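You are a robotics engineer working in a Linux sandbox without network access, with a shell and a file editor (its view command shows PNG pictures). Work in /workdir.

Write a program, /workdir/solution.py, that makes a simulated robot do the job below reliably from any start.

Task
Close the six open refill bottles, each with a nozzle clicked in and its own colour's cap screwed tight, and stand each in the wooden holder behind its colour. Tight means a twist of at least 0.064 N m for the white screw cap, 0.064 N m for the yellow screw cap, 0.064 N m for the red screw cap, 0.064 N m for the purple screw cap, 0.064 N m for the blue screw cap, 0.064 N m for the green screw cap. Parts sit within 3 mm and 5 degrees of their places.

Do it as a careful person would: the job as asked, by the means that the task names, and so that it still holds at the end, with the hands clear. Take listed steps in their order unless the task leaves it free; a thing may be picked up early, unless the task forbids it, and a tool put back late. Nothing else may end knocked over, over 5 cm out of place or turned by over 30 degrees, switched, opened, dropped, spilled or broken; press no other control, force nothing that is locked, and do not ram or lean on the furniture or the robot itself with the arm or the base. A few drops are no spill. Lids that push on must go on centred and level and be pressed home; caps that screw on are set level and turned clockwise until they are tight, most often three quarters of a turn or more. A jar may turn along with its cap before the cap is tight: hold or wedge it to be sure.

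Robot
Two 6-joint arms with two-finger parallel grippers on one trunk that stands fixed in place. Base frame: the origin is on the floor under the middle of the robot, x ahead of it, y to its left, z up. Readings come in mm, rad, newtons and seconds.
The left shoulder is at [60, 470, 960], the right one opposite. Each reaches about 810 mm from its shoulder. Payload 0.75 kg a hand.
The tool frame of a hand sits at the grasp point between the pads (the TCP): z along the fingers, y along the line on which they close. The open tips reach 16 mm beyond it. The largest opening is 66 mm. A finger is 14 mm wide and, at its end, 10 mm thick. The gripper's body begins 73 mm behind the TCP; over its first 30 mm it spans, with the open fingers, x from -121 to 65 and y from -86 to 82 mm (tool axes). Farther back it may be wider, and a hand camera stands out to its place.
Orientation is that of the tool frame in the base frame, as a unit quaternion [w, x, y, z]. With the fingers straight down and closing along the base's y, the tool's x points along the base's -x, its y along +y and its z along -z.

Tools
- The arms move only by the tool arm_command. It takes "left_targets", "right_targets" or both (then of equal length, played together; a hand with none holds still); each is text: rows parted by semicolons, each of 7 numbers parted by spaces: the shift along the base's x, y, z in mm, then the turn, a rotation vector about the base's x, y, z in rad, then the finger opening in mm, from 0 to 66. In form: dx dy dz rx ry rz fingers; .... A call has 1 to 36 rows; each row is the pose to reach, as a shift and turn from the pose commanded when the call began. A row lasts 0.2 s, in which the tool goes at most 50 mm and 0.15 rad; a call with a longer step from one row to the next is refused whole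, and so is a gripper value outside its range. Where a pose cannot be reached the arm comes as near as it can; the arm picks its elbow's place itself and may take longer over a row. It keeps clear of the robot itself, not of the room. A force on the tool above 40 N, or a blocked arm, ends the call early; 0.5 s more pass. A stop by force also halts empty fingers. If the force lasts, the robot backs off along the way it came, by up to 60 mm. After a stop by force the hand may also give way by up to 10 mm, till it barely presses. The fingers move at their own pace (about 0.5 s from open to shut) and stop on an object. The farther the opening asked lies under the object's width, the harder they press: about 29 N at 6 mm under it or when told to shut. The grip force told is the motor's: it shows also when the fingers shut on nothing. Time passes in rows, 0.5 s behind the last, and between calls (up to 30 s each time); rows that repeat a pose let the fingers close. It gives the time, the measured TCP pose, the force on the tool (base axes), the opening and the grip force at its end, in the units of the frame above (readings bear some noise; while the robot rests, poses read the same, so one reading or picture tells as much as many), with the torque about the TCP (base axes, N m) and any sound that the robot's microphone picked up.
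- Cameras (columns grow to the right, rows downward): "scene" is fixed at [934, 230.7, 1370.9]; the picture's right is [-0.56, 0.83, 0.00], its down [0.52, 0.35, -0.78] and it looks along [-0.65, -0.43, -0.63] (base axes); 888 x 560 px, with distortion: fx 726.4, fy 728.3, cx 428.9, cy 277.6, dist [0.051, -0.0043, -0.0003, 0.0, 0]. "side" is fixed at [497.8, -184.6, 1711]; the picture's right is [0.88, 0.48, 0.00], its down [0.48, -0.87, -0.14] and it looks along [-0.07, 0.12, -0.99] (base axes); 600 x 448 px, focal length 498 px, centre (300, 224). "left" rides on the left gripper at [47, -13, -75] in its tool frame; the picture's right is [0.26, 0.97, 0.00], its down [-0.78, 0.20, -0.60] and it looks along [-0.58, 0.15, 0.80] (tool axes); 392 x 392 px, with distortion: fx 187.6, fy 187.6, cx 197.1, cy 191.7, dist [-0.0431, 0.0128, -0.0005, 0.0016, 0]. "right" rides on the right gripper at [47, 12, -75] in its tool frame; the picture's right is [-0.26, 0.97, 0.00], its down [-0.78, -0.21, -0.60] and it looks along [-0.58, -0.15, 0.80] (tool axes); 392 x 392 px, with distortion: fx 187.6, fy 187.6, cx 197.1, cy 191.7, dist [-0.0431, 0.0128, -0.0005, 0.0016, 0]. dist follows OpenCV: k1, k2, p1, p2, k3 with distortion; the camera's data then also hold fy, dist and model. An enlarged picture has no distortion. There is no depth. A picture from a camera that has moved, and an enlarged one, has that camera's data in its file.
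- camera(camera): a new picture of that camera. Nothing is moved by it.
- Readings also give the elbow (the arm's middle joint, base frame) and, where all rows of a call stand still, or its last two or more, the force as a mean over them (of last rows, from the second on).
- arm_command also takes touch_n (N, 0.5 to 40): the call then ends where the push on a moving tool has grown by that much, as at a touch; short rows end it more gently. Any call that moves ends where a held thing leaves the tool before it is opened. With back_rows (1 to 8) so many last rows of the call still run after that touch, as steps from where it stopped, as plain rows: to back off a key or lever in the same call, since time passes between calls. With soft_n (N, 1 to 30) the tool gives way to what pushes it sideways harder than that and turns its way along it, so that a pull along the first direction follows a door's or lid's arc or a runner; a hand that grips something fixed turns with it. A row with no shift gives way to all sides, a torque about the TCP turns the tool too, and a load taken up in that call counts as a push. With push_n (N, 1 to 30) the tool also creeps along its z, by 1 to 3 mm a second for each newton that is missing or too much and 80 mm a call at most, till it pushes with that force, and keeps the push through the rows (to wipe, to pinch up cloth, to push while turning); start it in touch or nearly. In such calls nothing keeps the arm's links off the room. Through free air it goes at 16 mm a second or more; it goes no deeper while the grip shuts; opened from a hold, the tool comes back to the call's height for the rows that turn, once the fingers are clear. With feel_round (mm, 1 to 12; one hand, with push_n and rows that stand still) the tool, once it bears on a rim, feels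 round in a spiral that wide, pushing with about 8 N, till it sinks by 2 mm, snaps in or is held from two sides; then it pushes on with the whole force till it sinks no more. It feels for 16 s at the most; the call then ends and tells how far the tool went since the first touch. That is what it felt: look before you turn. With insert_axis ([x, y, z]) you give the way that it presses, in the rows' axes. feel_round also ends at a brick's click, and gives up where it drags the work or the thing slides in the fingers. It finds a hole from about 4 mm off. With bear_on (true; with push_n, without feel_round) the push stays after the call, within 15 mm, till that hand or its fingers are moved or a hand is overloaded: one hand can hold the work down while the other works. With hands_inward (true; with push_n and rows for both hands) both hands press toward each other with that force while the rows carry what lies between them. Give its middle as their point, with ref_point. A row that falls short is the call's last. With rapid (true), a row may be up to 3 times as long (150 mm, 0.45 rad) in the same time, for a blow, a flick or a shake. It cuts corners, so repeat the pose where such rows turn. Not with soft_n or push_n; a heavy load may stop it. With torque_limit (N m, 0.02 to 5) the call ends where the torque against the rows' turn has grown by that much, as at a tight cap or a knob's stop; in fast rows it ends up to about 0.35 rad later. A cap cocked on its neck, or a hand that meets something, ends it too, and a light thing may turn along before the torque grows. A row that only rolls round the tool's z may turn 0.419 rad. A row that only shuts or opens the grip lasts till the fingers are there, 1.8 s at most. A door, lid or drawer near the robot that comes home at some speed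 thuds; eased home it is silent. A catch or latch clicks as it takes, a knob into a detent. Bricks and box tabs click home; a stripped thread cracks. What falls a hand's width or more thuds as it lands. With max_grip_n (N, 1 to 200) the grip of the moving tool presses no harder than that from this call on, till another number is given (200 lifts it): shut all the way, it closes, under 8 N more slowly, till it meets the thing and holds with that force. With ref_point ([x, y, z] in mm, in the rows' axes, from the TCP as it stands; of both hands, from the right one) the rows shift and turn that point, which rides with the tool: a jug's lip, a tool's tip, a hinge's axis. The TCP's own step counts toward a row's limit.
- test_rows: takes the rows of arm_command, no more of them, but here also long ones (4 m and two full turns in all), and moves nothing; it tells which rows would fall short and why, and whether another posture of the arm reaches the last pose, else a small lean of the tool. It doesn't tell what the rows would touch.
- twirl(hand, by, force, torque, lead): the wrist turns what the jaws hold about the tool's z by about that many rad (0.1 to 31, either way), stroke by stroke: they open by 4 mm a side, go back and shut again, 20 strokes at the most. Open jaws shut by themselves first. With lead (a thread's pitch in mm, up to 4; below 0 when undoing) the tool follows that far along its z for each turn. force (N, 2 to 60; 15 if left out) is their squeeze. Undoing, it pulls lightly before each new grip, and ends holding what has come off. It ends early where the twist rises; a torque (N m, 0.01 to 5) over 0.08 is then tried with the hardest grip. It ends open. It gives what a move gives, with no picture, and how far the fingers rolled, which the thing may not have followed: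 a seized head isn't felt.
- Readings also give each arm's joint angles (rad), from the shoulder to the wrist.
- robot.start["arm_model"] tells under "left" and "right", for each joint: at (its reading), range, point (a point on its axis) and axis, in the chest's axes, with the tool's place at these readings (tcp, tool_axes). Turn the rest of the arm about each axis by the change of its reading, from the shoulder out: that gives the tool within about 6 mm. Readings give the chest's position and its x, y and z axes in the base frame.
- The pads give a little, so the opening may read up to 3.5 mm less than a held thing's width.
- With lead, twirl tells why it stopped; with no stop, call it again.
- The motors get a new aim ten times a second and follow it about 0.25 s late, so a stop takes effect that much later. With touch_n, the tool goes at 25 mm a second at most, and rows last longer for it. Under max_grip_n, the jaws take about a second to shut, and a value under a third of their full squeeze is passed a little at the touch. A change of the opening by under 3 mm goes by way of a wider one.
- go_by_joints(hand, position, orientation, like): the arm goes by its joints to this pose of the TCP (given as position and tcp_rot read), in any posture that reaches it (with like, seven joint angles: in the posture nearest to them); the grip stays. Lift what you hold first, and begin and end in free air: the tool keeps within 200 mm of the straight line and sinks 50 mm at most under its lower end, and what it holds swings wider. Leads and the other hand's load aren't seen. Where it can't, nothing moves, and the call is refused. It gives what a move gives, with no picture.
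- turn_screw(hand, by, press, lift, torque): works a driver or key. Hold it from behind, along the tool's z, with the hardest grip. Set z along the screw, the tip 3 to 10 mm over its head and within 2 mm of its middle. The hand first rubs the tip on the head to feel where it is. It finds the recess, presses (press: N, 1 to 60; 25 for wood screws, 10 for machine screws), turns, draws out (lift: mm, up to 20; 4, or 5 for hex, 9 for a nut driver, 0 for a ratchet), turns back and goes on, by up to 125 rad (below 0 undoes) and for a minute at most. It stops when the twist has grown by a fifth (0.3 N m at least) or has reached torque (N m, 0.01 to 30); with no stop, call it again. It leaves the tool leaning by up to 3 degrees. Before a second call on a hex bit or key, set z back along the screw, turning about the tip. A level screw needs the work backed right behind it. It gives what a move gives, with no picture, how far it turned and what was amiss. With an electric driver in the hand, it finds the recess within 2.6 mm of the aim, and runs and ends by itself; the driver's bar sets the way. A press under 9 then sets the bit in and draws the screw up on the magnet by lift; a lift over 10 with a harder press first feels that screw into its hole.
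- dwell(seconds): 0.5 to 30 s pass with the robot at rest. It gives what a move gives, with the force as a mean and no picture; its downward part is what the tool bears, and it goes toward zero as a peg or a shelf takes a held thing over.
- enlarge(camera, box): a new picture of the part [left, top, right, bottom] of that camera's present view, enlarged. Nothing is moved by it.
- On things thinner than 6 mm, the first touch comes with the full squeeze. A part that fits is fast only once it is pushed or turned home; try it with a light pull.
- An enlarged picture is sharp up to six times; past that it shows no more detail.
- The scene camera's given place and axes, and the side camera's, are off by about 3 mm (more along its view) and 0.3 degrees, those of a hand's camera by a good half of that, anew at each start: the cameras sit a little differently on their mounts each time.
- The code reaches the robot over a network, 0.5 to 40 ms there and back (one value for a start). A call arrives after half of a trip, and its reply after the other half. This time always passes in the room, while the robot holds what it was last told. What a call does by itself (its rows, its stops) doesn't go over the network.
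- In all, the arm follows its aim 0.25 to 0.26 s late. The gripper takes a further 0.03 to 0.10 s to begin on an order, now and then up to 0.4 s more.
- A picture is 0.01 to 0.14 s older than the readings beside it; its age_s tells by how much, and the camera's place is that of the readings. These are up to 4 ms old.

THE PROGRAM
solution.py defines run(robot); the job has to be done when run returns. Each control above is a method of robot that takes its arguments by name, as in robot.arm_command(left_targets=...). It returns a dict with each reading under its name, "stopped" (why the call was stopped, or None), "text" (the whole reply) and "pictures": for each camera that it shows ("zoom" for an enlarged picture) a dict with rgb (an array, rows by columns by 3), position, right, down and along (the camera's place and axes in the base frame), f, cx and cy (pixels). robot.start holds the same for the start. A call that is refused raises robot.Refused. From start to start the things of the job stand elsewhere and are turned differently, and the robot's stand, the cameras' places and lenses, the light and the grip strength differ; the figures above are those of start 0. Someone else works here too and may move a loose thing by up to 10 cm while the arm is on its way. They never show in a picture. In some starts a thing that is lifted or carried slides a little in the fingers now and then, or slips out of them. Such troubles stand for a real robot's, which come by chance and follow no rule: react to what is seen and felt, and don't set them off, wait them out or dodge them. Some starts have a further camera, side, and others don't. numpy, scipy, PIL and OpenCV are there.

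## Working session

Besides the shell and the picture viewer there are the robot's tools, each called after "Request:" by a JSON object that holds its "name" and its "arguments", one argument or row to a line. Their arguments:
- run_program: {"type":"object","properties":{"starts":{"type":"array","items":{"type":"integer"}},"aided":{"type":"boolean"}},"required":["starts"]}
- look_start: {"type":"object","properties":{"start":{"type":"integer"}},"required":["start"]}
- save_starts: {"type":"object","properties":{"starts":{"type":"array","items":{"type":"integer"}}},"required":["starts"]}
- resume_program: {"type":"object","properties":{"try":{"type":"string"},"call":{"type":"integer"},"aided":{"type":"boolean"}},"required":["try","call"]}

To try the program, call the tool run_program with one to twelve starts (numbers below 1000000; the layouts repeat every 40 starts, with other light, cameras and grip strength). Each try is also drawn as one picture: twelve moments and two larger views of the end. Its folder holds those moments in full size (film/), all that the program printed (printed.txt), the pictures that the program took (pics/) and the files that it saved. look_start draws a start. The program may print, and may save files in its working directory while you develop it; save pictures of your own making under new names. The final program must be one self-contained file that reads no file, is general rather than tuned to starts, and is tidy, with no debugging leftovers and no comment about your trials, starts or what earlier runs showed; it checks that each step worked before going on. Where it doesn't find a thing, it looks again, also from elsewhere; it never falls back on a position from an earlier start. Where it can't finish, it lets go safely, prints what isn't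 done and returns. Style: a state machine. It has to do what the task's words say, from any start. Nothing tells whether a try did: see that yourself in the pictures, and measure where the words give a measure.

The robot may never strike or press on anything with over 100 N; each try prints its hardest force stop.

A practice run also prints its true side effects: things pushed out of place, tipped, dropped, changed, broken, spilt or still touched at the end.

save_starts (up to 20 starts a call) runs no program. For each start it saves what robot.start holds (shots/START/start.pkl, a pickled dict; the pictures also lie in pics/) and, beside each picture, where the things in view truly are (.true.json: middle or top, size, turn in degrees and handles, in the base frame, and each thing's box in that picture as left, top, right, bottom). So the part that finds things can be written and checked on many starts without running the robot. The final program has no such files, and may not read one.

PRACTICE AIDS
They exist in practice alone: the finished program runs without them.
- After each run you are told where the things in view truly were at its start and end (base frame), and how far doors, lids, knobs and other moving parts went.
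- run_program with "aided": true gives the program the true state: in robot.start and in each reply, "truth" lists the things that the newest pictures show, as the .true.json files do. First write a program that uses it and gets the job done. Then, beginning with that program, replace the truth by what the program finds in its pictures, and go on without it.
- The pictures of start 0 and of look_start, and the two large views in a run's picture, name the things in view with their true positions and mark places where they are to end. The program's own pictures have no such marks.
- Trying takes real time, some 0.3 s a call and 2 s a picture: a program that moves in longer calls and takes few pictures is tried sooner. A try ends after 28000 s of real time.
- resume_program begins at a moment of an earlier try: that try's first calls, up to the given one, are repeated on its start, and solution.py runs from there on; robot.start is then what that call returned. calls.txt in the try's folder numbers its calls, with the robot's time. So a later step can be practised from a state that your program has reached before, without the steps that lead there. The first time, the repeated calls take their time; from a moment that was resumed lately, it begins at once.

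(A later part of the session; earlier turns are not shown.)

```bash
cd /workdir; cat src/p3c_views.py src/p4_arm.py
```

```text
# ---------------------------------------------------------------------------
# Pictures, and the outlines that things make in them.
# ---------------------------------------------------------------------------

HUES = {"red": (5, 22), "yellow": (55, 22), "green": (122, 42), "blue": (213, 26), "purple": (266, 34)}
COLOURS = (*HUES, "white")
STILL = np.zeros((1, 1, 2))
FINE_FIT, GOOD_FIT, POOR_FIT = 0.58, 0.42, 0.19


def ramp(value, low, high):
    return np.clip((value - low) / (high - low), 0, 1)


def balanced(rgb):
    """The picture without the cast that its grey parts show."""
    top = rgb.max(2)
    grey = rgb[(rgb.min(2) > 0.62 * top) & (top > 40) & (top < 200)]
    if len(grey) < 100:
        return rgb
    cast = np.median(grey / grey.mean(1, keepdims=True), 0)
    return np.clip(rgb * cast ** (ramp(rgb.min(2, keepdims=True), 170, 250) - 1), 0, 255).astype(np.float32)


def tint(rgb, colour):
    """How much each pixel is of a colour, from 0 to 1."""
    hue, saturation, value = cv2.split(cv2.cvtColor(rgb / 255, cv2.COLOR_RGB2HSV))
    if colour == "white":
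        coloured = np.max([tint(rgb, other) for other in HUES], 0)
        return (1 - coloured) * ramp(saturation, 0.36, 0.22) * ramp(value, 0.12, 0.25)
    middle, width = HUES[colour]
    depth = ramp(saturation + 0.15 * ramp(value, 0.85, 1) * (colour == "yellow"), 0.22, 0.4)
    return ramp(abs((hue - middle + 180) % 360 - 180), width, 0.6 * width) * depth * ramp(value, 0.05, 0.15)


def grain(rgb):
    """The direction of the edges, as a vector of twice its angle and of a length under 1."""
    across, down = (cv2.Sobel(rgb, -1, 1 - k, k) / 8 for k in (0, 1))
    uu, vv, uv = (across ** 2).sum(2), (down ** 2).sum(2), (across * down).sum(2)
    return cv2.GaussianBlur(np.dstack([uu - vv, 2 * uv]) / (uu + vv + 40)[..., None], (0, 0), 0.6)


def sample(image, pixels):
    return cv2.remap(image, pixels.astype(np.float32), None, cv2.INTER_LINEAR)


def lattice(reach, step):
    """A square grid of plane offsets."""
    run = np.arange(-int(reach / step), int(reach / step) + 1) * step
    return np.dstack(np.meshgrid(run, run))


class View:
    """A picture with its camera."""

    def __init__(self, picture, camera):
        self.camera, self.rgb = camera, np.ascontiguousarray(picture["rgb"])
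        self.size = np.array(self.rgb.shape[1::-1])
        self.focal = np.array([picture["f"], picture.get("fy", picture["f"])], float)
        self.centre = np.array([picture["cx"], picture["cy"]], float) - 0.5
        self.lens = np.array(picture.get("dist", np.zeros(5)), float)
        self.smooth = cv2.GaussianBlur(self.rgb.astype(np.float32), (0, 0), 0.7)
        self.layers = {}
        self.aim()

    def aim(self):
        self.eye, self.axes = self.camera.pose()

    def pixels(self, points):
        local = (points - self.eye) @ self.axes
        depth = np.maximum(local[..., 2], 1.0)
        u, v = local[..., 0] / depth, local[..., 1] / depth
        if self.lens.any():
            k1, k2, p1, p2, k3 = self.lens
            r2 = np.minimum(u * u + v * v, 3)
            gain = 1 + r2 * (k1 + r2 * (k2 + r2 * k3))
            u, v = (u * gain + 2 * p1 * u * v + p2 * (r2 + 2 * u * u),
                    v * gain + p1 * (r2 + 2 * v * v) + 2 * p2 * u * v)
        return np.stack([u, v], -1) * self.focal + self.centre

    def scale(self, point):
        """Pixels to a millimetre at a point."""
        return self.focal[0] / max((point - self.eye) @ self.axes[:, 2], 1.0)

    def contains(self, pixels, margin=3):
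        return ((pixels > margin) & (pixels < self.size - 1 - margin)).all(-1)

    def layer(self, name, shrink):
        """The picture at a smaller size: as it is ("rgb"), its "grain", or the tint of a colour."""
        if (name, shrink) not in self.layers:
            if name == "rgb":
                small = cv2.resize(self.rgb.astype(np.float32), None, None, 1 / shrink, 1 / shrink, cv2.INTER_AREA)
                image = balanced(cv2.GaussianBlur(small, (0, 0), 0.6))
            else:
                rgb = self.layer("rgb", shrink)
                image = grain(rgb) if name == "grain" else tint(rgb, name)
            self.layers[name, shrink] = image
        return self.layers[name, shrink]

    def probe(self, name, pixels, scale):
        """A layer's values at pixels, made as coarse as suits things of this scale."""
        shrink = 1.5 ** max(0, round(np.log(scale / 1.3) / np.log(1.5)))
        return sample(self.layer(name, shrink), (pixels + 0.5) / shrink - 0.5)

    def edges(self, pixels, normals, reach):
        """Offset and strength of the likeliest edge along each normal."""
        steps = np.arange(-np.ceil(reach) - 1.5, np.ceil(reach) + 1.6, 0.5)
        line = sample(self.smooth, np.clip(pixels[:, None] + normals[:, None] * steps[:, None], 0, self.size - 1))
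        contrast, steps = norm(line[:, 4:] - line[:, :-4]), steps[2:-2]
        before, here, after = contrast[:, :-2], contrast[:, 1:-1], contrast[:, 2:]
        peak = (here >= after) & (here > before)
        best = np.argmax(np.sqrt(here) * peak * np.exp(-0.5 * (steps[1:-1] / reach) ** 2), 1)
        before, here, after, peak = (a[np.arange(len(best)), best] for a in (before, here, after, peak))
        nudge = 0.25 * (before - after) / np.minimum(before - 2 * here + after, -1e-6)
        return steps[1:-1][best] + nudge * peak, here * peak


class Outline:
    """The visible part of the outline that a shape at a pose has in a view."""

    def __init__(self, view, shape, colour, pose, screens=(), step=2.0):
        self.view, self.shape, self.colour, self.pose = view, shape, colour, pose
        self.scale = view.scale(place(pose, shape.middle))
        points, tangents, normals = shape.outline(place(invert(pose), view.eye), step)
        world = place(pose, points)
        pixels = view.pixels(world)
        seen = view.contains(pixels)
        for screen, at, margin in screens:
            if seen.any():
                back = invert(at)
                seen[seen] = ~screen.hides(place(back, world[seen]), place(back, view.eye), margin)
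        self.share, self.points, self.world, self.spots = seen.mean(), points[seen], world[seen], pixels[seen]
        run = unit(self.motion(tangents[seen] @ pose[1].T))
        across = run[:, ::-1] * [1, -1]
        outward = (self.motion(normals[seen] @ pose[1].T) * across).sum(1)
        self.normals = across * np.where(outward < 0, -1, 1)[:, None]
        self.rates = np.stack([self.motion(axis) for axis in np.eye(3)], -1)

    def motion(self, direction):
        """How fast the points move in the picture as they move along a direction."""
        return (self.view.pixels(self.world + 0.05 * direction) - self.spots) / 0.05

    def likeness(self, colour, offsets=STILL):
        """How surely the inside is of a colour, for each row of pixel offsets."""
        inside = self.spots + offsets - self.normals * max(2.2 * self.scale, 1.8)
        share = self.view.probe(colour, inside, self.scale).mean(1)
        return ramp(share, 0.55, 0.85) if colour == "white" else ramp(share, 0.05, 0.3)

    def scores(self, offsets=STILL):
        """How well the outline suits edges and colour, for each row of pixel offsets."""
        (u, v), field = self.normals.T, self.view.probe("grain", self.spots + offsets, self.scale)
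        edges = field.reshape(len(field), -1) @ np.c_[u * u - v * v, 2 * u * v].ravel().astype(np.float32) / len(u)
        return edges * self.likeness(self.colour, offsets) if self.colour else edges

    def level_scores(self, shifts):
        """The scores for level shifts of the shape."""
        return self.scores(np.tensordot(shifts, self.rates[..., :2], (1, 2)))

    def slide(self, reach):
        """The best score, and its pose, within a level shift of this reach."""
        shifts = lattice(reach, 0.75).reshape(-1, 2)
        scores = self.level_scores(shifts)
        return scores.max(), shifted(self.pose, np.r_[shifts[scores.argmax()], 0])


class Trace(Outline):
    """A thing's outline, tied to the filter's state."""

    def __init__(self, view, thing, screens):
        step = max(0.8, 2.5 / view.scale(thing.middle()))
        super().__init__(view, thing.shape, None if thing.held() else thing.colour, thing.pose(), screens, step)
        self.thing, self.screens, self.coarse = thing, screens, max(1.0, self.scale / 3)
        rates = np.einsum("ni,nij->nj", self.normals, self.rates)
        self.rows = np.c_[rates, np.cross(self.world - self.pose[0], rates)]
        self.slope = thing.slope() - carried(view.camera.slope(), self.pose[0] - view.eye)

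    def pixels(self):
        return self.view.pixels(place(self.thing.pose(), self.points))

    def agreement(self, matched):
        """How much of the outline is matched: in all, and across the direction in which it is least."""
        share, normals, prior = matched.mean(), self.normals, 4 * np.eye(2)
        ratio = np.linalg.solve(normals.T @ normals + prior, normals[matched].T @ normals[matched] + share * prior)
        return np.sqrt(share * abs(np.linalg.eigvals(ratio)).min())

    def slid(self):
        """The pose between the pads that suits the edges best, if a held thing has slid or swung far."""
        tool, (point, axes), shaky = self.thing.parent.pose(), self.thing.local(), self.thing.shaky
        ways = np.array([np.cross(Y, axes[:, 2]) * shaky, axes[:, 2]])
        shifts, found = lattice(4, 1).reshape(-1, 2) @ ways, []
        for angle, run in itertools.product(np.arange(-4, 5) * 3.5 / self.shape.extent if shaky else (0,),
                                            range(0, int(self.shape.extent), 8)):
            pose = compose((np.zeros(3), turn(Y * angle)), (point - axes[:, 2] * run, axes))
            outline = Outline(self.view, self.shape, None, compose(tool, pose), self.screens)
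            if outline.share > 0.5 * self.share and len(outline.points) > 15:
                scores = outline.scores(np.tensordot(shifts @ tool[1].T, outline.rates, (1, 2)))
                found.append((scores.max() - 0.05 * abs(angle), shifted(pose, shifts[scores.argmax()])))
        pose = max(found, key=lambda entry: entry[0], default=(0, (point, axes)))[1]
        return pose if norm(gap(pose, (point, axes)) / spread(3, 0.1)) > 1 else None

    def strayed(self, fit):
        """May an outline that fits this badly belong a few millimetres off?"""
        if fit > FINE_FIT or self.share < 0.3 or len(self.points) < 20:
            return False
        shifts = lattice(7 * self.scale, self.coarse).reshape(-1, 1, 2)
        scores = self.scores(shifts + self.pixels() - self.spots)
        here = scores[norm(shifts[:, 0]) < 1.5 * self.coarse].max()
        return scores.max() > max(0.3, here + 0.1 * (fit > GOOD_FIT) - 0.01)

    def doubt(self, cov):
        """Standard deviation of the outline's place in the picture, in pixels."""
        local = self.slope @ cov @ self.slope.T
        return np.sqrt(np.einsum("ni,ij,nj->n", self.rows, local, self.rows).max())

    def evidence(self, offsets, weights, blur):
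        """Information on the filter's state from outline offsets that share errors of pose and size."""
        rows = np.c_[self.rows, np.full(len(offsets), self.scale)]
        matrix, vector = rows.T @ (rows * weights[:, None]), rows.T @ (weights * offsets)
        shared = 0.08 + blur / self.scale
        damp = np.linalg.inv(np.eye(7) + matrix * np.r_[spread(shared, 0.003), shared] ** 2)
        return self.slope.T @ (damp @ matrix)[:6, :6] @ self.slope, self.slope.T @ (damp @ vector)[:6]


# ---------------------------------------------------------------------------
# An arm: its readings, their errors, and moves that allow for soft joints.
# ---------------------------------------------------------------------------

SOFTNESS = np.array([3.0, 2.3, 2.1, 20.0, 6.0, 20.0]) * 1e-3
GIVE = np.array([3.0, 2.6, 3.8, 20.0, 8.0, 0.0]) * 1e-6
FRICTION = np.array([2.0, 5.0, 4.0, 1.5, 2.0, 2.0]) * 1e-3
LOAD_FRICTION = np.array([0, 1.2, 0, 0, 0, 0]) * 1e-3
ERROR_PRIOR = np.r_[0.05, 0.03, 0.03, 0.05, 0.05, 0.05, 9, 9, 4, 0.012, 0.012, 0.012]
SLACK = spread(0.5, 0.002)
TOUCH = 6.0


class Trouble(Exception):
    """A step did not work out."""


def camera_pose(picture):
    axes = np.c_[picture["right"], picture["down"], picture["along"]]
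    return np.array(picture["position"], float), Rotation.from_matrix(axes).as_matrix()


class Arm:
    def __init__(self, robot, side, belief):
        self.robot, self.side, self.belief = robot, side, belief
        self.errors, self.slack = belief.claim(12), belief.claim(6)
        belief.restart(self.errors, ERROR_PRIOR)
        belief.restart(self.slack, SLACK)
        self.joints = None
        self.read(robot.start)
        mount = compose(invert(forward(side, self.joints)), camera_pose(robot.start["pictures"][side]))
        self.camera = Frame(belief, mount, spread(1.3, 0.003), self)
        self.command, self.opening = self.joints + self.lag(self.joints, 0), OPEN
        self.heading, self.trim = np.zeros((2, 6))
        self.reached = self.joints

    def read(self, reply):
        side = self.side
        w, *xyz = reply[side + "_tcp_rot"]
        pose = np.array(reply[side + "_position"], float), Rotation.from_quat([*xyz, w]).as_matrix()
        joints = np.delete(reply[side + "_joint angles"], 2) * JOINT_SIGN[side]
        weights = 1 / spread(0.08, 0.0007)
        matrix = np.r_[jacobian(side, joints) * weights[:, None], np.eye(6) / 0.0006]
        misfit = np.r_[gap(pose, forward(side, joints)) * weights, np.zeros(6)]
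        joints = joints + np.linalg.lstsq(matrix, misfit, rcond=None)[0]
        if self.joints is not None:
            self.belief.fade(self.slack, SLACK, np.exp(-norm(joints - self.joints) / 1.5))
        self.joints, self.stopped, self.fresh = joints, reply.get("stopped"), True
        self.snapped = "snap" in reply.get("text", "").partition("heard")[2]
        self.force, self.moment = np.array(reply[side + "_force"]), np.array(reply[side + "_moment"])
        self.width, self.squeeze = reply[side + "_grip_width"], reply[side + "_grasp_force"]

    def footing(self):
        """The true pose of the frame in which the readings are reckoned."""
        errors = self.belief.mean[self.errors]
        axes = turn(errors[9:])
        return SHOULDER[self.side] + errors[6:9] - axes @ SHOULDER[self.side], axes

    def pose(self, joints=None):
        """Where the tool truly is at these joint readings."""
        joints = self.joints if joints is None else joints
        slack = self.belief.mean[self.slack]
        point, axes = compose(self.footing(), forward(self.side, joints + self.belief.mean[self.errors][:6]))
        return point + slack[:3], turn(slack[3:]) @ axes

    def bodies(self, fingers_only=False):
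        """The arm's blocks with their poses."""
        tool = self.pose()
        parts = finger_parts(self.width) if fingers_only else hand_parts(self.width)
        links = chain(self.side, self.joints)
        limbs = [] if fingers_only else [(UPPER_ARM, links[1]), (FOREARM, links[2])]
        return [(block, compose(tool, at)) for block, at in parts] + limbs

    def slope(self):
        slope = np.zeros((6, len(self.belief.mean)))
        by_joints = jacobian(self.side, self.joints + self.belief.mean[self.errors][:6])
        by_footing = carried(np.eye(6), self.pose()[0] - SHOULDER[self.side])
        slope[:, self.errors] = np.c_[np.kron(np.eye(2), self.footing()[1]) @ by_joints, by_footing]
        slope[:, self.slack] = np.eye(6)
        return slope

    def solve(self, pose, margin=0.0):
        """The joint readings at which the tool truly has one or many poses; NaN where it cannot."""
        slack = self.belief.mean[self.slack]
        pose = compose(invert(self.footing()), (pose[0] - slack[:3], turn(-slack[3:]) @ pose[1]))
        joints = inverse(self.side, pose) - self.belief.mean[self.errors][:6]
        fits = ((joints > JOINT_LOW + margin) & (joints < JOINT_HIGH - margin)).all(-1, keepdims=True)
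        return np.where(fits, joints, np.nan)

    def lag(self, joints, heading):
        """How far the command must lead joints that move this way."""
        torque = gravity_torque(self.side, joints)
        return -SOFTNESS * torque + heading * (FRICTION + LOAD_FRICTION * abs(torque))

    def send(self, commands, opening=None):
        """Play joint commands as rows; tells whether they ran to their end."""
        self.opening = self.opening if opening is None else opening
        for first in range(0, len(commands), 36):
            origin, batch = forward(self.side, self.command), commands[first:first + 36]
            rows = "; ".join(" ".join(f"{value:.5f}" for value in (*gap(forward(self.side, joints), origin),
                                                                   self.opening)) for joints in batch)
            reply = self.robot.arm_command(**{self.side + "_targets": rows})
            self.read(reply)
            self.command, self.reached = batch[-1], self.joints
            meant = self.command - self.lag(self.joints, 0)
            short = norm(forward(self.side, meant)[0] - forward(self.side, self.joints)[0])
            if self.stopped or short > 45 + 2 * norm(self.force) or abs(meant - self.joints).max() > 0.3:
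                self.command, self.heading = self.joints + self.lag(self.joints, 0), np.zeros(6)
                return False
        return True

    def divide(self, start, end, pace):
        """Joint commands from start to end in steps that a row can take."""
        for count in itertools.count(1):
            steps = np.linspace(start, end, count + 1)
            poses = [forward(self.side, joints) for joints in steps]
            gaps = np.array([gap(b, a) for a, b in zip(poses, poses[1:])])
            if norm(gaps[:, :3]).max() < pace and norm(gaps[:, 3:]).max() < 0.135:
                return list(steps[1:])

    def follow(self, path, opening=None, pace=40.0, pressed=False):
        """Lead the joints through these readings, ahead by their sag, their friction and a trim.

        The trim is what the last command led by beyond that, unless the tool is pressed on something.
        """
        start, last, commands = self.joints, self.joints, [self.command]
        if not pressed:
            self.trim = self.command - self.reached - self.lag(self.reached, self.heading)
        for joints in path:
            change = joints - last
            wanted = np.sign(change) * np.where(abs(change) > 0.01, 1.0, 0.8)
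            reverses = (abs(change) > 5e-4) & (wanted * (wanted - self.heading) > 0)
            self.heading, last = np.where(reverses, wanted, self.heading), joints
            commands += self.divide(commands[-1], joints + self.trim + self.lag(joints, self.heading), pace)
        done = self.send(commands[1:], opening)
        moved = (self.joints - start) * self.heading > 5e-4
        self.heading = np.where(moved, np.sign(self.heading), self.heading)
        return done

    def push(self, shift, force, roll=0.0):
        """Shift and turn the tool by a little, and make it bear down with a force."""
        rates = jacobian(self.side, self.joints)
        change = np.linalg.solve(rates, shift) - GIVE * rates[2] * 0.8 * (force - self.force[2])
        change[5] += roll
        self.heading = np.zeros(6)
        return self.send(self.divide(self.command, self.command + change, 6))

    def grip(self, opening):
        return self.send([self.command], opening)

    def line(self, pose):
        """Joint readings along the straight way to a pose."""
        start = self.pose()
        way = gap(pose, start)
        count = int(max(norm(way[:3]) / 30, norm(way[3:]) / 0.11)) + 1
        path = [self.solve((start[0] + way[:3] * part, turn(way[3:] * part) @ start[1]))
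                for part in np.linspace(0, 1, count + 1)[1:]]
        if np.isnan(path).any():
            raise Trouble(f"the {self.side} arm cannot reach that far")
        return path

    def glide(self, pose, **options):
        return self.follow(self.line(pose), **options)

    def near(self, pose, tolerance):
        miss = gap(self.pose(), pose)
        return norm(miss[:3] * [1, 1, 0.55]) < tolerance and norm(miss[3:]) < 0.02

    def settle(self, pose, tolerance):
        """Glide to a pose and correct until the tool is within the tolerance, but stay above what it lands on."""
        landed = False
        for attempt in range(8):
            if self.near(pose, tolerance * (1 + 0.08 * attempt)) and not landed:
                break
            if not self.glide(pose, pressed=landed):
                return False
            rest = self.pose()[0][2] - pose[0][2]
            landed = self.force[2] > TOUCH and rest > -1
            pose = shifted(pose, Z * (rest + 1.5) * landed)
        return True
```

```bash
cd /workdir; cat src/p5_sight.py src/p6_find.py
```

```text
# ---------------------------------------------------------------------------
# The world as the program knows it, and how pictures keep that up to date.
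# ---------------------------------------------------------------------------

ON_THREAD = spread([0.3, 0.3, 0.8], [0.02, 0.02, 0])


class World:
    def __init__(self, robot):
        self.robot, self.belief = robot, Belief()
        self.arms = {side: Arm(robot, side, self.belief) for side in SIDES}
        self.cameras = {side: arm.camera for side, arm in self.arms.items()}
        self.lenses = {}
        for name, picture in robot.start["pictures"].items():
            if name not in SIDES:
                self.cameras[name] = Frame(self.belief, camera_pose(picture), spread(3.5, 0.005))
            self.lenses[name] = View(picture, self.cameras[name])
        self.fixed = [name for name in self.cameras if name not in SIDES]
        self.holder = Thing(self.belief, "holder", None, HOLDER)
        self.bottles = {colour: Thing(self.belief, "bottle", colour, BOTTLE) for colour in COLOURS}
        self.caps = {colour: Thing(self.belief, "cap", colour, CAP) for colour in COLOURS}
        nozzles = [Thing(self.belief, "nozzle", "white", RACKED_NOZZLE) for _ in COLOURS]
        self.things = [self.holder, *self.bottles.values(), *self.caps.values(), *nozzles]

    def placed(self):
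        return [thing for thing in self.things if thing.placed]

    def riders(self, carrier, kind=None):
        return [thing for thing in self.things if thing.parent is carrier and kind in (None, thing.kind)]

    def held(self):
        return [thing for thing in self.things if thing.held()]

    def missing(self):
        """The things that have to be sought; what rides on another is first looked for with it."""
        return [thing for thing in self.things
                if not (thing.seen or thing.held()) and (not thing.parent or thing.parent.seen)]

    def plug(self, bottle):
        """The nozzle in a bottle is now one with it."""
        self.things.remove(self.riders(bottle)[0])
        bottle.shape = PLUGGED_BOTTLE

    def join(self, bottle):
        """The cap on a bottle is now one with it."""
        self.things.remove(self.caps[bottle.colour])
        bottle.shape = CLOSED_BOTTLE

    def part(self, bottle):
        """A bottle's cap is a thing of its own again, to be screwed further."""
        cap, bottle.shape = self.caps[bottle.colour], PLUGGED_BOTTLE
        cap.restart((Z * (CAP_SEAT + 1.5), np.eye(3)), ON_THREAD * 2, bottle)
        cap.seen, cap.misses = True, 0
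        self.things.append(cap)

    def picture(self, name, centre=None, radius=None):
        """A new view from a camera, whole or enlarged round a point; arms creep, so their readings are renewed."""
        if not any(arm.fresh for arm in self.arms.values()):
            reply = self.robot.dwell(seconds=0.5)
            for arm in self.arms.values():
                arm.read(reply)
        if centre is None:
            picture = self.robot.camera(camera=name)["pictures"][name]
        else:
            lens = self.lenses[name]
            lens.aim()
            half = lens.size * np.clip(radius * lens.scale(centre) / lens.size[1], 1 / 12, 0.49)
            middle = np.clip(lens.pixels(centre), half, lens.size - half)
            box = [round(value) for value in np.r_[middle - half, middle + half]]
            picture = self.robot.enlarge(camera=name, box=box)["pictures"]["zoom"]
        return View(picture, self.cameras[name])

    def robot_screens(self, view):
        """The robot's blocks that a camera may see, with their poses and margins."""
        found = [(BASE, (np.zeros(3), np.eye(3)), 5.0)]
        for arm in self.arms.values():
            own = arm.camera is view.camera
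            found += [(block, at, 1.0 if own else 3.0) for block, at in arm.bodies(fingers_only=own)]
        return [(block, at, margin) for block, at, margin in found
                if block.distance(place(invert(at), view.eye)) > margin]

    def screens(self, view, middle, extent, but=None):
        """Whatever may stand between a camera and a body."""
        found = [(other.shape, other.pose(), -0.25 if other is self.holder else 0.5)
                 for other in self.things if other.seen and other is not but]
        ray = unit(middle - view.eye)
        return [(shape, at, margin) for shape, at, margin in found + self.robot_screens(view)
                if norm(np.cross(place(at, shape.middle) - view.eye, ray)) < 1.3 * (shape.extent + extent)]

    def traces(self, view, things):
        view.aim()
        found = []
        for thing in things:
            middle, extent = thing.middle(), thing.shape.extent
            ahead = (middle - view.eye) @ view.axes[:, 2] > 0.5 * norm(middle - view.eye)
            if ahead and view.contains(view.pixels(middle), -extent * view.scale(middle)):
                trace = Trace(view, thing, self.screens(view, middle, extent, thing))
                if len(trace.points) >= 8 and trace.share > 0.15:
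                    found.append(trace)
        return found

    def adjust(self, prior, findings, blur=0.15):
        """One step of the iterated filter; returns the covariance that it would leave."""
        belief, count = self.belief, len(prior)
        matrix, vector = np.zeros((count, count)), np.zeros(count)
        for trace, offsets, weights in findings:
            more_matrix, more_vector = trace.evidence(offsets, weights, blur)
            matrix, vector = matrix + more_matrix, vector + more_vector
        cov = np.linalg.solve(np.eye(count) + belief.cov @ matrix, belief.cov)
        belief.mean[:] = prior + cov @ (vector + matrix @ (belief.mean - prior))
        return (cov + cov.T) / 2

    def observe(self, view, things=None):
        """Fit the things' outlines to a view; returns each trace with how well it fits."""
        prior, cov = self.belief.mean.copy(), self.belief.cov
        things = things or self.placed()
        traces = self.traces(view, things)
        firm = [trace for trace in traces if trace.thing.seen]
        if len(firm) > 2 and np.median([trace.doubt(cov) for trace in firm]) > 4:
            cov = self.adjust(prior, common_leads(firm, cov), blur=2.0)
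            traces = self.traces(view, things)
        for _ in range(2):
            if any(trace.doubt(cov) > 1.2 * trace.coarse for trace in traces):
                leads = [lead for trace in traces for lead in own_lead(trace, cov)]
                cov = self.adjust(prior, leads, blur=0.8)
                traces = self.traces(view, things)
        fits = {}
        for reach in (4, 3, 3, 2, 2):
            view.aim()
            findings = []
            for trace in traces:
                reach_here = reach * trace.coarse
                offsets, strength = view.edges(trace.pixels(), trace.normals, reach_here)
                weights = np.minimum(strength / 40, 1) / (1 + (offsets / (0.3 * reach_here)) ** 2)
                fits[trace] = trace.agreement((abs(offsets) < 0.9 * trace.coarse) & (strength > 12))
                if reach == 2:
                    fits[trace] *= ramp(trace.scores((trace.pixels() - trace.spots)[None])[0], 0.1, 0.25)
                if reach > 2 or fits[trace] > GOOD_FIT:
                    findings.append((trace, offsets, weights / trace.coarse ** 2))
            cov = self.adjust(prior, findings)
        self.belief.cov = cov
        view.aim()
        return fits

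    def reconsider(self, view, prior, fits):
        """Try whether the things that fit badly have been nudged or have slid; returns the fits that hold."""
        slides = {trace.thing: trace.slid() for trace, fit in fits.items()
                  if trace.thing.parent is view.camera.parent and trace.thing.held() and fit < FINE_FIT + 0.08}
        strays = {trace.thing: max(FINE_FIT - 0.08 * trace.thing.held(), fit + 0.14) for trace, fit in fits.items()
                  if slides.get(trace.thing) or trace.strayed(fit)}
        settled = self.belief.copy()
        while strays:
            self.belief.restore(prior)
            for thing in strays:
                thing.unsettle(view.camera, slides.get(thing))
            again = self.observe(view)
            proven = [trace.thing for trace, fit in again.items() if fit > strays.get(trace.thing, 1)]
            if len(proven) == len(strays):
                return again
            strays = {thing: strays[thing] for thing in proven}
        self.belief.restore(settled)
        return fits

    def study(self, view):
        """Learn from a view where things are, and whether they are still there; returns those that it shows."""
        prior, shown = self.belief.copy(), set()
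        fits = self.reconsider(view, prior, self.observe(view))
        for arm in self.arms.values():
            arm.fresh = False
        for trace, fit in fits.items():
            if fit > GOOD_FIT:
                trace.thing.confirm(view.eye)
                shown.add(trace.thing)
            elif fit < POOR_FIT and trace.share > 0.6 and trace.scale > 0.6:
                trace.thing.miss()
        return shown

    def study_closely(self, names, things, radius):
        """Study enlarged pictures from those of the cameras that have some of the things in sight."""
        centre = np.mean([thing.middle() for thing in things], 0)
        views = [self.picture(name, centre, radius) for name in names if self.traces(self.lenses[name], things)]
        return set().union(*map(self.study, views))


def lead(trace, shift, score):
    """A coarse finding: the outline as a whole lies this many pixels off."""
    count = len(trace.points)
    return [(trace, trace.normals @ shift, np.full(count, 4 * score / count / trace.coarse ** 2))] * (score > 0.25)


def own_lead(trace, cov):
    """Seek an outline as far from its place as the doubt allows."""
    doubt = max(trace.doubt(cov), trace.coarse)
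    shifts = lattice(3.5 * doubt, max(trace.coarse, doubt / 6)).reshape(-1, 2)
    scores = trace.scores(shifts[:, None])
    best = np.argmax(scores - 0.012 * (norm(shifts) / doubt) ** 2)
    return lead(trace, shifts[best], float(scores[best]))


def common_leads(traces, cov):
    """Seek many outlines that are all off by about the same shift."""
    reach = 3.5 * np.median([trace.doubt(cov) for trace in traces])
    grid = lattice(reach, max(1.5, reach / 40))
    shifts, slack = grid.reshape(-1, 2), len(grid) // 12 * 2 + 3
    maps = [trace.scores(shifts[:, None]).clip(min=0).reshape(grid.shape[:2]) for trace in traces]
    votes = sum(cv2.dilate(scores ** 2, np.ones((slack, slack))) * (0.3 if trace.colour == "white" else 1)
                for trace, scores in zip(traces, maps))
    near = abs(shifts - shifts[cv2.GaussianBlur(votes, (0, 0), 1).argmax()]).max(1) < reach * slack / len(grid)
    leads = []
    for trace, scores in zip(traces, maps):
        best = np.argmax(scores.ravel() * near)
        leads += lead(trace, shifts[best], float(scores.ravel()[best]))
    return leads


# ---------------------------------------------------------------------------
# Finding things whose place is not known.
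# ---------------------------------------------------------------------------

BENCH = np.dstack(np.meshgrid(np.arange(200, 800, 2.0), np.arange(-520, 520, 2.0), indexing="ij"))


def bench_points(height):
    return np.dstack([BENCH, np.full(BENCH.shape[:2], float(height))])


def peaks(scores, spacing, least, most):
    """Indices of the highest local maxima of a map."""
    scores = scores.astype(np.float32)
    found = np.argwhere((scores >= cv2.dilate(scores, np.ones((spacing, spacing)))) & (scores > least))
    return sorted(map(tuple, found), key=lambda index: -scores[index])[:most]


def find_holder(world, view):
    """Score and pose of the likeliest row of six round holes."""
    points = bench_points(TABLE + HOLDER.top)
    pixels = view.pixels(points)
    inside = view.contains(pixels)
    if not inside.any():
        return 0, None
    scale = view.scale(points[inside].mean(0))
    field = view.probe("grain", pixels, scale)
    along_x, along_y = np.gradient(pixels, axis=(0, 1))
    radius, rings = HOLDER.hole_radius / 2, 0
    for angle in np.linspace(0, 2 * np.pi, 24, endpoint=False):
        u, v = unit(along_y * np.cos(angle) - along_x * np.sin(angle)).transpose(2, 0, 1)
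        match = (field[..., 0] * (v * v - u * u) - field[..., 1] * 2 * u * v) * inside
        rings = rings + moved(match, radius * np.cos(angle), radius * np.sin(angle)) / 24
    rings, found = cv2.dilate(rings, np.ones((2, 2))), []
    for yaw in np.arange(-np.pi / 2, np.pi / 2, 0.025):
        row = sum(moved(rings, -run * np.sin(yaw) / 2, run * np.cos(yaw) / 2) for run in HOLDER.holes[:, 1])
        found.append((row.max(), yaw, points.reshape(-1, 3)[row.argmax()] - Z * HOLDER.top))
    _, yaw, middle = max(found, key=lambda entry: entry[0])
    poses = [(middle - turn(Z * angle) @ X * HOLDER.holes[0, 0], turn(Z * angle))
             for half in (0, np.pi) for angle in yaw + half + np.linspace(-0.03, 0.03, 5)]
    screens = world.screens(view, middle, HOLDER.extent, world.holder)
    outlines = [Outline(view, HOLDER, None, pose, screens, 4.0) for pose in poses]
    return max([outline.slide(5) for outline in outlines if outline.share > 0.5],
               key=lambda entry: entry[0], default=(0, None))


def moved(image, rows, columns):
    """The image as seen from this far down and to the right."""
    shift = np.array([[1, 0, -columns], [0, 1, -rows]], float)
    return cv2.warpAffine(image.astype(np.float32), shift, image.shape[::-1])


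def taken(world, view):
    """A mask of the pixels that belong to the robot or to things already seen."""
    mask = np.zeros(view.size[::-1], np.float32)
    for thing in world.things:
        if thing.seen and (thing.middle() - view.eye) @ view.axes[:, 2] > 30:
            centres, radii = thing.shape.balls()
            for pixel, radius in zip(view.pixels(place(thing.pose(), centres)), radii * view.scale(thing.middle())):
                cv2.circle(mask, (round(pixel[0]), round(pixel[1])), round(radius), 1, -1)
    for block, at, _ in world.robot_screens(view):
        points = place(at, block.points)
        if ((points - view.eye) @ view.axes[:, 2]).mean() > 0:
            cv2.fillConvexPoly(mask, cv2.convexHull(view.pixels(points).clip(-9000, 9000).astype(np.int32)), 1)
    return mask


def standing(shape):
    """The shape and pose, over the origin, that a thing has on the bench or in the tray."""
    return [(RACKED_NOZZLE, (Z * NOZZLE_FOOT, np.eye(3))) if shape is NOZZLE else (shape, (Z * TABLE, np.eye(3)))]


def fallen(shape):
    return [(shape, shape.lying(heading)) for heading in np.linspace(0, 2 * np.pi, 20, endpoint=False)]


def candidates(view, options, allowed, mask):
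    """Scores, poses and shapes of the places where one of the stances suits the edges."""
    shape, pose = options[0]
    points = bench_points(place(pose, shape.middle)[2])
    pixels = view.pixels(points)
    allowed = allowed & view.contains(pixels) & (sample(mask, pixels) < 0.5)
    if not allowed.any():
        return []
    busy = norm(view.probe("grain", pixels, view.scale(points[allowed].mean(0)))) * (1 - sample(mask, pixels))
    allowed &= cv2.GaussianBlur(busy, (0, 0), shape.radius / 2) > 0.1
    scores = np.zeros((len(options), *allowed.shape))
    for row, column in np.unique(np.argwhere(allowed) // 30, axis=0) * 30:
        cells = np.argwhere(allowed[row:row + 30, column:column + 30]) + (row, column)
        spots = BENCH[tuple(cells.T)]
        for layer, (shape, pose) in zip(scores, options):
            outline = Outline(view, shape, None, shifted(pose, np.r_[spots.mean(0), 0]))
            if outline.share > 0.5:
                layer[tuple(cells.T)] = outline.level_scores(spots - spots.mean(0))
    found = []
    for index in peaks(scores.max(0), 5, 0.25, 30):
        shape, pose = options[scores[(slice(None), *index)].argmax()]
        outlines = [Outline(view, shape, None, compose((np.r_[BENCH[index], 0], turn(Z * spin)), pose))
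                    for spin in ((-0.1, 0, 0.1) if len(options) > 1 else (0,))]
        if all(outline.share > 0.5 for outline in outlines):
            found.append((*max((outline.slide(3) for outline in outlines), key=lambda entry: entry[0]), shape))
    return found


def overlaps(shape, pose, other):
    centres, radii = shape.balls()
    other_centres, other_radii = other.shape.balls()
    distances = norm(place(pose, centres)[:, None] - place(other.pose(), other_centres))
    return (distances - radii[:, None] - other_radii).min() < -2


def find_parts(world, view, missing, allowed, lying):
    """Look for the bottles, caps and nozzles that are missing; returns those found."""
    mask, offers, found = taken(world, view), [], []
    guises = {thing: [thing.whole()] + [CLOSED_BOTTLE] * len(world.riders(thing, "cap")) for thing in missing}
    for shape in dict.fromkeys(sum(guises.values(), [])):
        for options in (standing(shape), fallen(shape))[:1 + lying]:
            offers += [(*offer, shape) for offer in candidates(view, options, allowed, mask)]
    for _, pose, shape, whole in sorted(offers, key=lambda offer: -offer[0] * offer[2].extent ** 0.3):
        if any(other.seen and overlaps(shape, pose, other) for other in world.things):
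            continue
        outline = Outline(view, shape, None, pose, world.screens(view, place(pose, shape.middle), shape.extent))
        inner = outline.spots - outline.normals * 2 * outline.scale
        if outline.share < 0.5 or sample(mask, inner[None]).mean() > 0.5:
            continue
        colour = max(COLOURS, key=outline.likeness)
        alike = [thing for thing in missing if whole in guises[thing] and thing.colour == colour and not thing.seen]
        if alike and outline.scores() * outline.likeness(colour) > (0.55 if colour == "white" else 0.45):
            thing = min(alike, key=lambda other: norm(other.pose()[0] - pose[0]))
            thing.shape = shape if whole is NOZZLE else thing.shape
            upright = spread([6, 6, 2.5 if whole is NOZZLE else 0.1], 0)
            thing.turn_up(pose, upright if pose[1][2, 2] > 0.9 else spread([6, 6, 1], [0.04, 0.04, 0.15]))
            found.append(thing)
            mask = taken(world, view)
    return found


def bareness(world, view):
    """Where a view shows the bench at all, and where it shows it bare."""
    points = bench_points(TABLE)
    pixels = view.pixels(points)
    ahead = (points - view.eye) @ view.axes[:, 2] > 0.5 * norm(points - view.eye)
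    shown = ahead & view.contains(pixels) & (sample(cv2.dilate(taken(world, view), np.ones((7, 7))), pixels) < 0.5)
    if not shown.any():
        return shown, shown
    rgb = view.probe("rgb", pixels, view.scale(points[shown].mean(0)))
    top = rgb.max(2)
    grey = (top - rgb.min(2) < 0.22 * top + 6) & (top < 225)
    rough = norm(rgb - cv2.GaussianBlur(rgb, (0, 0), 2.5)) > 8 + 0.12 * top
    return shown, shown & grey & ~rough


def label_samples(world, view):
    """For each of the holder's labels, the sum of red, green and blue in a view, and the count."""
    pose, sums = world.holder.pose(), np.zeros((6, 4))
    patch = corners((-3, 0, 3), np.linspace(-11, 11, 7), (0,))
    for index, centre in enumerate(HOLDER.labels):
        points = place(pose, centre + patch)
        shown = view.contains(view.pixels(points))
        for screen, at, margin in world.screens(view, points.mean(0), 16, world.holder):
            shown &= ~screen.hides(place(invert(at), points), place(invert(at), view.eye), margin + 1)
        if shown.sum() > 8:
            rgb = view.probe("rgb", view.pixels(points[shown])[None], view.scale(points[0]))[0]
            sums[index] = np.r_[np.median(rgb, 0), 1]
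    return sums


def label_order(sums):
    """Which hole belongs to each colour: the match that best explains how the labels differ."""
    pure = np.array([np.cos(np.radians(hue - np.array([0, 120, 240]))) for hue, _ in HUES.values()] + [0 * Z])
    holes, colours = linear_sum_assignment(-(sums[:, :3] / np.maximum(sums[:, 3:], 1)) @ pure.T)
    return {COLOURS[colour]: hole for hole, colour in zip(holes, colours)}
```

```bash
cd /workdir; cat src/p7_plan.py
```

```text
# ---------------------------------------------------------------------------
# Planning. A hand comes down on a thing and leaves it straight upward, and it
# crosses the bench above everything, so only the low poses need to be clear.
# ---------------------------------------------------------------------------

Grip = collections.namedtuple("Grip", "low depth opening width")
Station = collections.namedtuple("Station", "arm pose cost")
Carry = collections.namedtuple("Carry", "thing station goal cost")
Fitting = collections.namedtuple("Fitting", "clear close marks")

# Heights of a thing over its goal: clear of all there, about to touch, and past each rim that may catch it.
ON_BENCH = Fitting(14.0, 4.0, (2.5,))
IN_MOUTH = Fitting(15.0, 10.5, (6.9,))
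ON_NECK = Fitting(38.0, 12.5, (7.0, 2.8))
IN_HOLE = Fitting(30.0, 22.5, (15.0, 2.5))

# low: height of the fingertips on the thing; depth: how far behind the tips its axis passes.
GRIPS = {NOZZLE: Grip(11.8, 3.5, 30.0, 10.8), CAP: Grip(4.0, 9.0, 44.0, 24.5),
         BOTTLE: Grip(58.5, 5.0, 34.0, 14.0), PLUGGED_BOTTLE: Grip(58.5, 5.0, 34.0, 14.0),
         CLOSED_BOTTLE: Grip(CAP_SEAT + 4.0, 9.0, 44.0, 24.5)}
TILTS = np.radians(np.arange(-104, 105, 8))
TURNS = np.array([turn(Z * angle) for angle in np.linspace(0, 2 * np.pi, 30, endpoint=False)])
SIGHT = Block(np.r_[corners((44, 50), (-14, 14), (-75,)), corners((6, 14), (-4, 4), (-5,))])
HEADROOM = TABLE + 122
CARRY_COST = 2.5
FINGER_GAP = 2.5
KNOB = Grip(28.0, 0.0, 34.0, 12.9)
SCREW_HEIGHT = KNOB.low + 15


class Blocked(Trouble):
    """There is no way to do a step as things stand."""


def grasp(shape, tilt):
    """The tool's pose in the frame of a thing that it holds, tilted off the thing's axis."""
    grip, axes = GRIPS[shape], turn(-Y * tilt) @ DOWN
    height = grip.low + grip.depth * np.cos(tilt) + 5.1 * abs(np.sin(tilt))
    return Z * height - axes @ [3.4, 0, 15 - grip.depth], axes


def round_about(origin, tool):
    """All the ways to have a tool pose that is given in the frame of an upright thing."""
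    return compose((origin, TURNS), tool)


def lying_grasp(shape, pose, tilt):
    """The tool's pose that grasps a lying thing from above; NaN where the bench is in the way."""
    along = pose[1][:, 2]
    across = unit(np.cross(Z, along)) * (1 if tilt > 0 else -1)
    tool = compose((pose[0], np.c_[np.cross(across, along), across, along]), grasp(shape, tilt))
    sunk = TABLE + 0.7 - place(tool, hand_corners(0)[0])[:, 2].min()
    return shifted(tool, Z * (max(sunk, 0) if sunk < 2 and abs(tilt) > 0.6 else np.nan))


def stacked(poses):
    return tuple(np.array(column) for column in zip(*poses))


def standing_grasps(shape, origin):
    """Tool poses, by tilt and turn, that hold a thing standing here."""
    return stacked([round_about(origin + (0 if abs(tilt) < 1.3 else np.nan), grasp(shape, tilt)) for tilt in TILTS])


def laying_grasps(shape, spot):
    """Tool poses, by tilt and heading, that hold a thing lying here."""
    return stacked([round_about(spot * [1, 1, 0], lying_grasp(shape, shape.lying(0), tilt)) for tilt in TILTS])


def pick_grasps(thing):
    if not thing.lies():
        return standing_grasps(thing.whole(), thing.pose()[0])
    return tuple(part[:, None] for part in stacked([lying_grasp(thing.whole(), thing.pose(), tilt) for tilt in TILTS]))


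def hand_corners(opening):
    """The corners of the finger blades, and those of the rest of the hand."""
    parts = [place(at, block.points) for block, at in hand_parts(opening)]
    return np.concatenate(parts[0:4:2]), np.concatenate([parts[1], *parts[3:], LENS.points])


def clearances(parts, poses, centres, radii):
    """For each of many tool poses, the least distance from parts of the hand to some balls."""
    local = (centres - poses[0][:, None]) @ poses[1]
    return np.min([(block.distance((local - at[0]) @ at[1]) - radii).min(1, initial=99) for block, at in parts], 0)


def beyond(points):
    """How far each place of the bench lies outside the hull of some points."""
    rim = ConvexHull(points, qhull_options="QJ").equations
    return (BENCH @ rim[:, :2].T + rim[:, 2]).max(2)


def excess(value):
    return np.maximum(value, 0) ** 2


class Planner:
    def __init__(self, world):
        self.world = world
        self.shown, self.bare = np.zeros((2, *BENCH.shape[:2]))
        self.tray, self.marks = np.zeros((0, 3)), np.zeros((0, 2))
        self.gap = FINGER_GAP

    def take_stock(self):
        """Note the tray and the stretch of the bench that the job's things mark out; among the parts it is bare."""
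        things = [thing for thing in self.world.placed() if not thing.parent]
        racked = [thing.pose()[0][:2] for thing in things if thing.shape is RACKED_NOZZLE]
        if len(racked) > 2:
            middle, size, angle = cv2.minAreaRect(np.float32(racked))
            runs = [np.linspace(-side / 2 - 10, side / 2 + 10, int(side / 7) + 4) for side in size]
            self.tray = place((np.r_[middle, TABLE + 9], turn(Z * np.radians(angle))), corners(*runs, (0,)))
        parts = [thing.middle()[:2] for thing in things if thing.kind in ("bottle", "cap")]
        if len(parts) > 2 and not len(self.marks):
            self.bare[beyond(parts) < 18] = np.inf
        marks = np.concatenate([place(thing.pose(), thing.shape.balls()[0]) for thing in things] + [self.tray])
        self.marks = cv2.convexHull(np.float32(np.r_[self.marks, marks[:, :2]]))[:, 0]

    def rule_out(self, spot):
        self.bare[norm(BENCH - spot[:2]) < 50] = -np.inf

    def balls(self, ignore=()):
        """Centres and radii of the balls that fill everything at rest, but for some things."""
        centres, radii = [self.tray], [np.full(len(self.tray), 4.0)]
        for thing in self.world.placed():
            if thing not in (*self.world.held(), *ignore):
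                more_centres, more_radii = thing.shape.balls()
                centres, radii = centres + [place(thing.pose(), more_centres)], radii + [more_radii]
        return np.concatenate(centres), np.concatenate(radii)

    def level(self):
        """The height above which a hand and its load are clear of everything."""
        centres, radii = self.balls()
        return max((centres[:, 2] + radii).max(initial=0), BASE.points[:, 2].max()) + 16

    def costs(self, arm, poses, opening, balls, foot):
        """How awkward each of many tool poses is, with a load whose foot is this high; infinite if impossible."""
        tips, body = (poses[0][..., None, :] + points @ poses[1].swapaxes(-1, -2) for points in hand_corners(opening))
        joints, halfway, raised = (arm.solve(shifted(poses, Z * (HEADROOM - foot) * part), margin)
                                   for part, margin in ((0, 0.17), (0.5, 0.08), (1, 0.08)))
        able = (abs(joints - halfway) + abs(raised - halfway) < 1.5).all(-1) & (body[..., 2].min(-1) > TABLE + 8)
        costs = np.full(able.shape, np.inf)
        if not able.any():
            return costs
        joints, raised, tips, body, *poses = (array[able] for array in (joints, raised, tips, body, *poses))
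        centres, radii = balls
        near = norm(centres - poses[0].mean(0)) < 200
        centres, radii, whole = centres[near], radii[near], (np.zeros(3), np.eye(3))
        room = np.min([clearances(hand_parts(opening) + [(LENS, whole)], poses, centres, radii),
                       body[..., 2].min(1) - TABLE - 4, BASE.distance(np.hstack([tips, body])).min(1) - 15], 0)
        overhang = np.where(body[..., 2] < TABLE + 200, body[..., 0], 0).max(1) - self.marks[:, 0].max()
        pads = poses[0].mean(0) - Z * 12
        ray = pads + np.outer(np.arange(25, 250, 12), unit(self.world.lenses["scene"].eye - pads))
        hidden = (0.6 * ramp(clearances([(SIGHT, whole)], poses, centres, radii), 4, -2)
                  + 0.5 * ramp(clearances(hand_parts(opening), poses, ray, 0), 12, 0))
        tilt = np.arccos(np.clip(-poses[1][:, 2, 2], -1, 1))
        strain = (3 * excess(1 - joints[:, 2]) + 3 * excess(0.7 - joints[:, 4]) + 30 * excess(0.62 - raised[:, 2])
                  + 0.2 * joints[:, 3] ** 2 + 0.02 * joints[:, 5] ** 2)
        cost = 2 * tilt ** 2 + strain + hidden + excess(12 - room) / 20 + excess(overhang - 55) / 2000
        costs[able] = np.where(room > self.gap, cost, np.inf)
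        return costs

    def table(self, poses, shape, ignore, foot=TABLE):
        """The costs of grasps, by arm, tilt and turn."""
        balls, opening = self.balls(ignore), GRIPS[shape].opening
        return np.array([self.costs(arm, poses, opening, balls, foot) for arm in self.world.arms.values()])

    def pick_table(self, thing):
        partners = [thing.parent] if thing.parent in self.world.bottles.values() else []
        foot = TABLE if thing.lies() else thing.pose()[0][2]
        return self.table(pick_grasps(thing), thing.whole(), [thing, *partners], foot)

    def put_table(self, shape, origin, ignore):
        return self.table(standing_grasps(shape, origin), shape, ignore, origin[2])

    def screw_costs(self, origin, ignore):
        """For each arm, how awkward it is to turn a cap right round on a bottle that stands here."""
        poses, costs = round_about(origin, (Z * (CAP_SEAT + SCREW_HEIGHT), DOWN)), []
        for arm in self.world.arms.values():
            able = np.isfinite(arm.solve(poses, 0.3)).all(1)
            ways = self.costs(arm, poses, KNOB.opening, self.balls(ignore), origin[2] + CAP_SEAT)[able]
            costs.append(0.7 * ways.min() + 0.3 * ways.max() if able.sum() > 23 else np.inf)
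        return np.array(costs)

    def screw_station(self, bottle, cap):
        """The tool's pose at the start of a stroke, with the wrist turned back as far as it goes."""
        costs = self.screw_costs(bottle.pose()[0], [bottle, cap])
        if np.isinf(costs.min()):
            raise Blocked(f"the cap on the {bottle} cannot be turned where it stands")
        arm = self.world.arms[SIDES[costs.argmin()]]
        poses = round_about(cap.pose()[0], (Z * SCREW_HEIGHT, DOWN))
        best = np.nanargmin(arm.solve(poses, 0.3)[:, 5])
        return Station(arm, (poses[0][best], poses[1][best]), costs.min())

    def put_costs(self, thing, goal):
        """The costs of the tool poses, by turn, that have a held thing upright at a goal."""
        poses = round_about(goal.origin(), invert(thing.local()))
        return self.costs(thing.parent, poses, GRIPS[thing.shape].opening, self.balls(goal.partners), goal.origin()[2])

    def put_pose(self, thing, goal):
        costs = self.put_costs(thing, goal)
        if np.isinf(costs.min()):
            raise Blocked(f"the {thing} cannot be set down there the way it is held")
        return compose((goal.origin(), TURNS[costs.argmin()]), invert(thing.local()))

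    def spots(self, ignore, room=28.0):
        """Places on the bare bench with room round them."""
        outside, bare = beyond(self.marks), np.uint8((self.bare > 0) & (self.bare >= 0.7 * self.shown))
        patches = cv2.connectedComponents(cv2.erode(bare, np.ones((3, 3))), connectivity=4)[1]
        joined = np.isin(patches, patches[(outside < -5) & (patches > 0)])
        free = (joined & (cv2.blur(np.float32(bare), (29, 29)) > 0.96) & (outside < 110)
                & (BENCH[..., 0] > self.marks[:, 0].min() + 15) & (BENCH[..., 0] < self.marks[:, 0].max() - 20))
        spots = BENCH[5::11, 5::11][free[5::11, 5::11]]
        centres, radii = self.balls(ignore)
        spots = spots[(norm(spots[:, None] - centres[:, :2]) - radii).min(1) > room]
        spots = spots[np.min([norm(spots - point[:2]) for point in SHOULDER.values()], 0) < 690]
        spots = spots[np.argsort(abs(spots[:, 1]) + 0.5 * spots[:, 0])]
        chosen = []
        for spot in spots:
            if all(norm(spot - other) > 28 for other in chosen):
                chosen.append(spot)
        return [np.r_[spot, TABLE] for spot in chosen[:45]]

    def nearest_spots(self, thing):
        return sorted(self.spots([thing]), key=lambda spot: norm(spot - thing.middle()))

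    def carry(self, thing, picks, puts, goal, later=0.0):
        """The cheapest way to take a thing up so that the same grasp can set it down."""
        total = picks + puts.min(2, keepdims=True)
        side, *way = np.unravel_index(total.argmin(), total.shape)
        pose = tuple(part[tuple(way)] for part in pick_grasps(thing))
        station = Station(self.world.arms[SIDES[side]], pose, picks[(side, *way)])
        return Carry(thing, station, goal, total.min() + CARRY_COST + later)

    def direct(self, thing, goal):
        puts = self.put_table(thing.whole(), goal.origin(), [thing, *goal.partners])
        return self.carry(thing, self.pick_table(thing), puts, goal)

    def route(self, thing, goal):
        """The first carry on the cheapest way to a goal, with a halt on the bench if that helps."""
        shape, picks = thing.whole(), self.pick_table(thing)
        puts = self.put_table(shape, goal.origin(), [thing, *goal.partners])
        ways = [self.carry(thing, picks, puts, goal)]
        if ways[0].cost > 4 * CARRY_COST and np.isfinite(picks.min() + puts.min()):
            for spot in self.spots([thing]):
                halts = self.put_table(shape, spot, [thing])
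                ways.append(self.carry(thing, picks, halts, Spot(spot), link(halts, puts) + CARRY_COST))
            if thing.lies() and np.isinf(min(way.cost for way in ways)):
                ways += self.layings(thing, picks, puts)
        return min(ways, key=lambda way: way.cost)

    def layings(self, thing, picks, puts):
        """Carries that lay a lying thing down again so that it can be stood up from there."""
        ways = []
        for spot in self.spots([thing], room=thing.shape.extent + 12)[:20]:
            poses = laying_grasps(thing.whole(), spot)
            halts = self.table(poses, thing.whole(), [thing])
            onward = (halts + puts.min(2, keepdims=True)).min((0, 1))
            onward = np.minimum(onward, 4 * CARRY_COST + halts[:, 19:22].min((0, 1)))
            total = picks.min(2, keepdims=True) + halts + onward
            _, tilt, heading = best = np.unravel_index(total.argmin(), total.shape)
            only = np.full(halts.shape, np.inf)
            only[best] = halts[best]
            bed = Spot(spot, laid=(poses[0][tilt, heading], poses[1][tilt, heading]))
            ways.append(self.carry(thing, picks, only, bed, onward[heading] + 2 * CARRY_COST))
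        return ways

    def workplace(self, bottle, hole, cap=None):
        """The spot to screw a bottle's cap on at; None if it is best left where it stands."""
        picks, cap_picks = self.pick_table(bottle), cap and self.pick_table(cap)
        shelves = self.put_table(CLOSED_BOTTLE, hole.origin(), [bottle, cap])
        spots = [bottle.pose()[0]] * (not bottle.lies()) + self.spots([bottle])
        tables, ways = [self.put_table(CLOSED_BOTTLE, spot, [bottle]) for spot in spots], []
        for index, (spot, here) in enumerate(zip(spots, tables)):
            halts = [table for other, table in zip(spots, tables) if norm(other - spot) > 42]
            stays = index == 0 and not bottle.lies()
            cost = self.screw_costs(spot, [bottle]).min() + journey(here, shelves, halts)
            cost += journey(cap_picks, here, halts) if cap else 0
            cost += 0 if stays else min(journey(picks, here, halts), 9 * CARRY_COST) + CARRY_COST
            ways.append((cost, None if stays else spot))
        cost, spot = min(ways, key=lambda way: way[0], default=(np.inf, None))
        if np.isinf(cost):
            raise Blocked(f"there is no place to screw the cap on the {bottle}")
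        return spot


def link(picks, puts):
    """The cost of one carry between two tables of grasps."""
    return (picks.min(2) + puts.min(2)).min() + CARRY_COST


def journey(picks, puts, halts):
    """The cost of the cheapest way between two tables of grasps, with one halt at the most."""
    return min([link(picks, puts)] + [link(picks, halt) + link(halt, puts) + CARRY_COST for halt in halts])


class Spot:
    """A goal on the bench. A thing that is to lie there has its tool pose given."""
    carrier, partners, fitting = None, (), ON_BENCH

    def __init__(self, point, laid=None):
        self.point, self.laid = point, laid

    def origin(self):
        return self.point


class Socket:
    """A goal on another thing: a bottle's mouth or neck, or a hole of the holder."""
    laid = None

    def __init__(self, carrier, point, fitting):
        self.carrier, self.point, self.fitting = carrier, point, fitting
        self.partners = (carrier,) if carrier.kind == "bottle" else ()

    def origin(self):
        return place(self.carrier.pose(), self.point)
```

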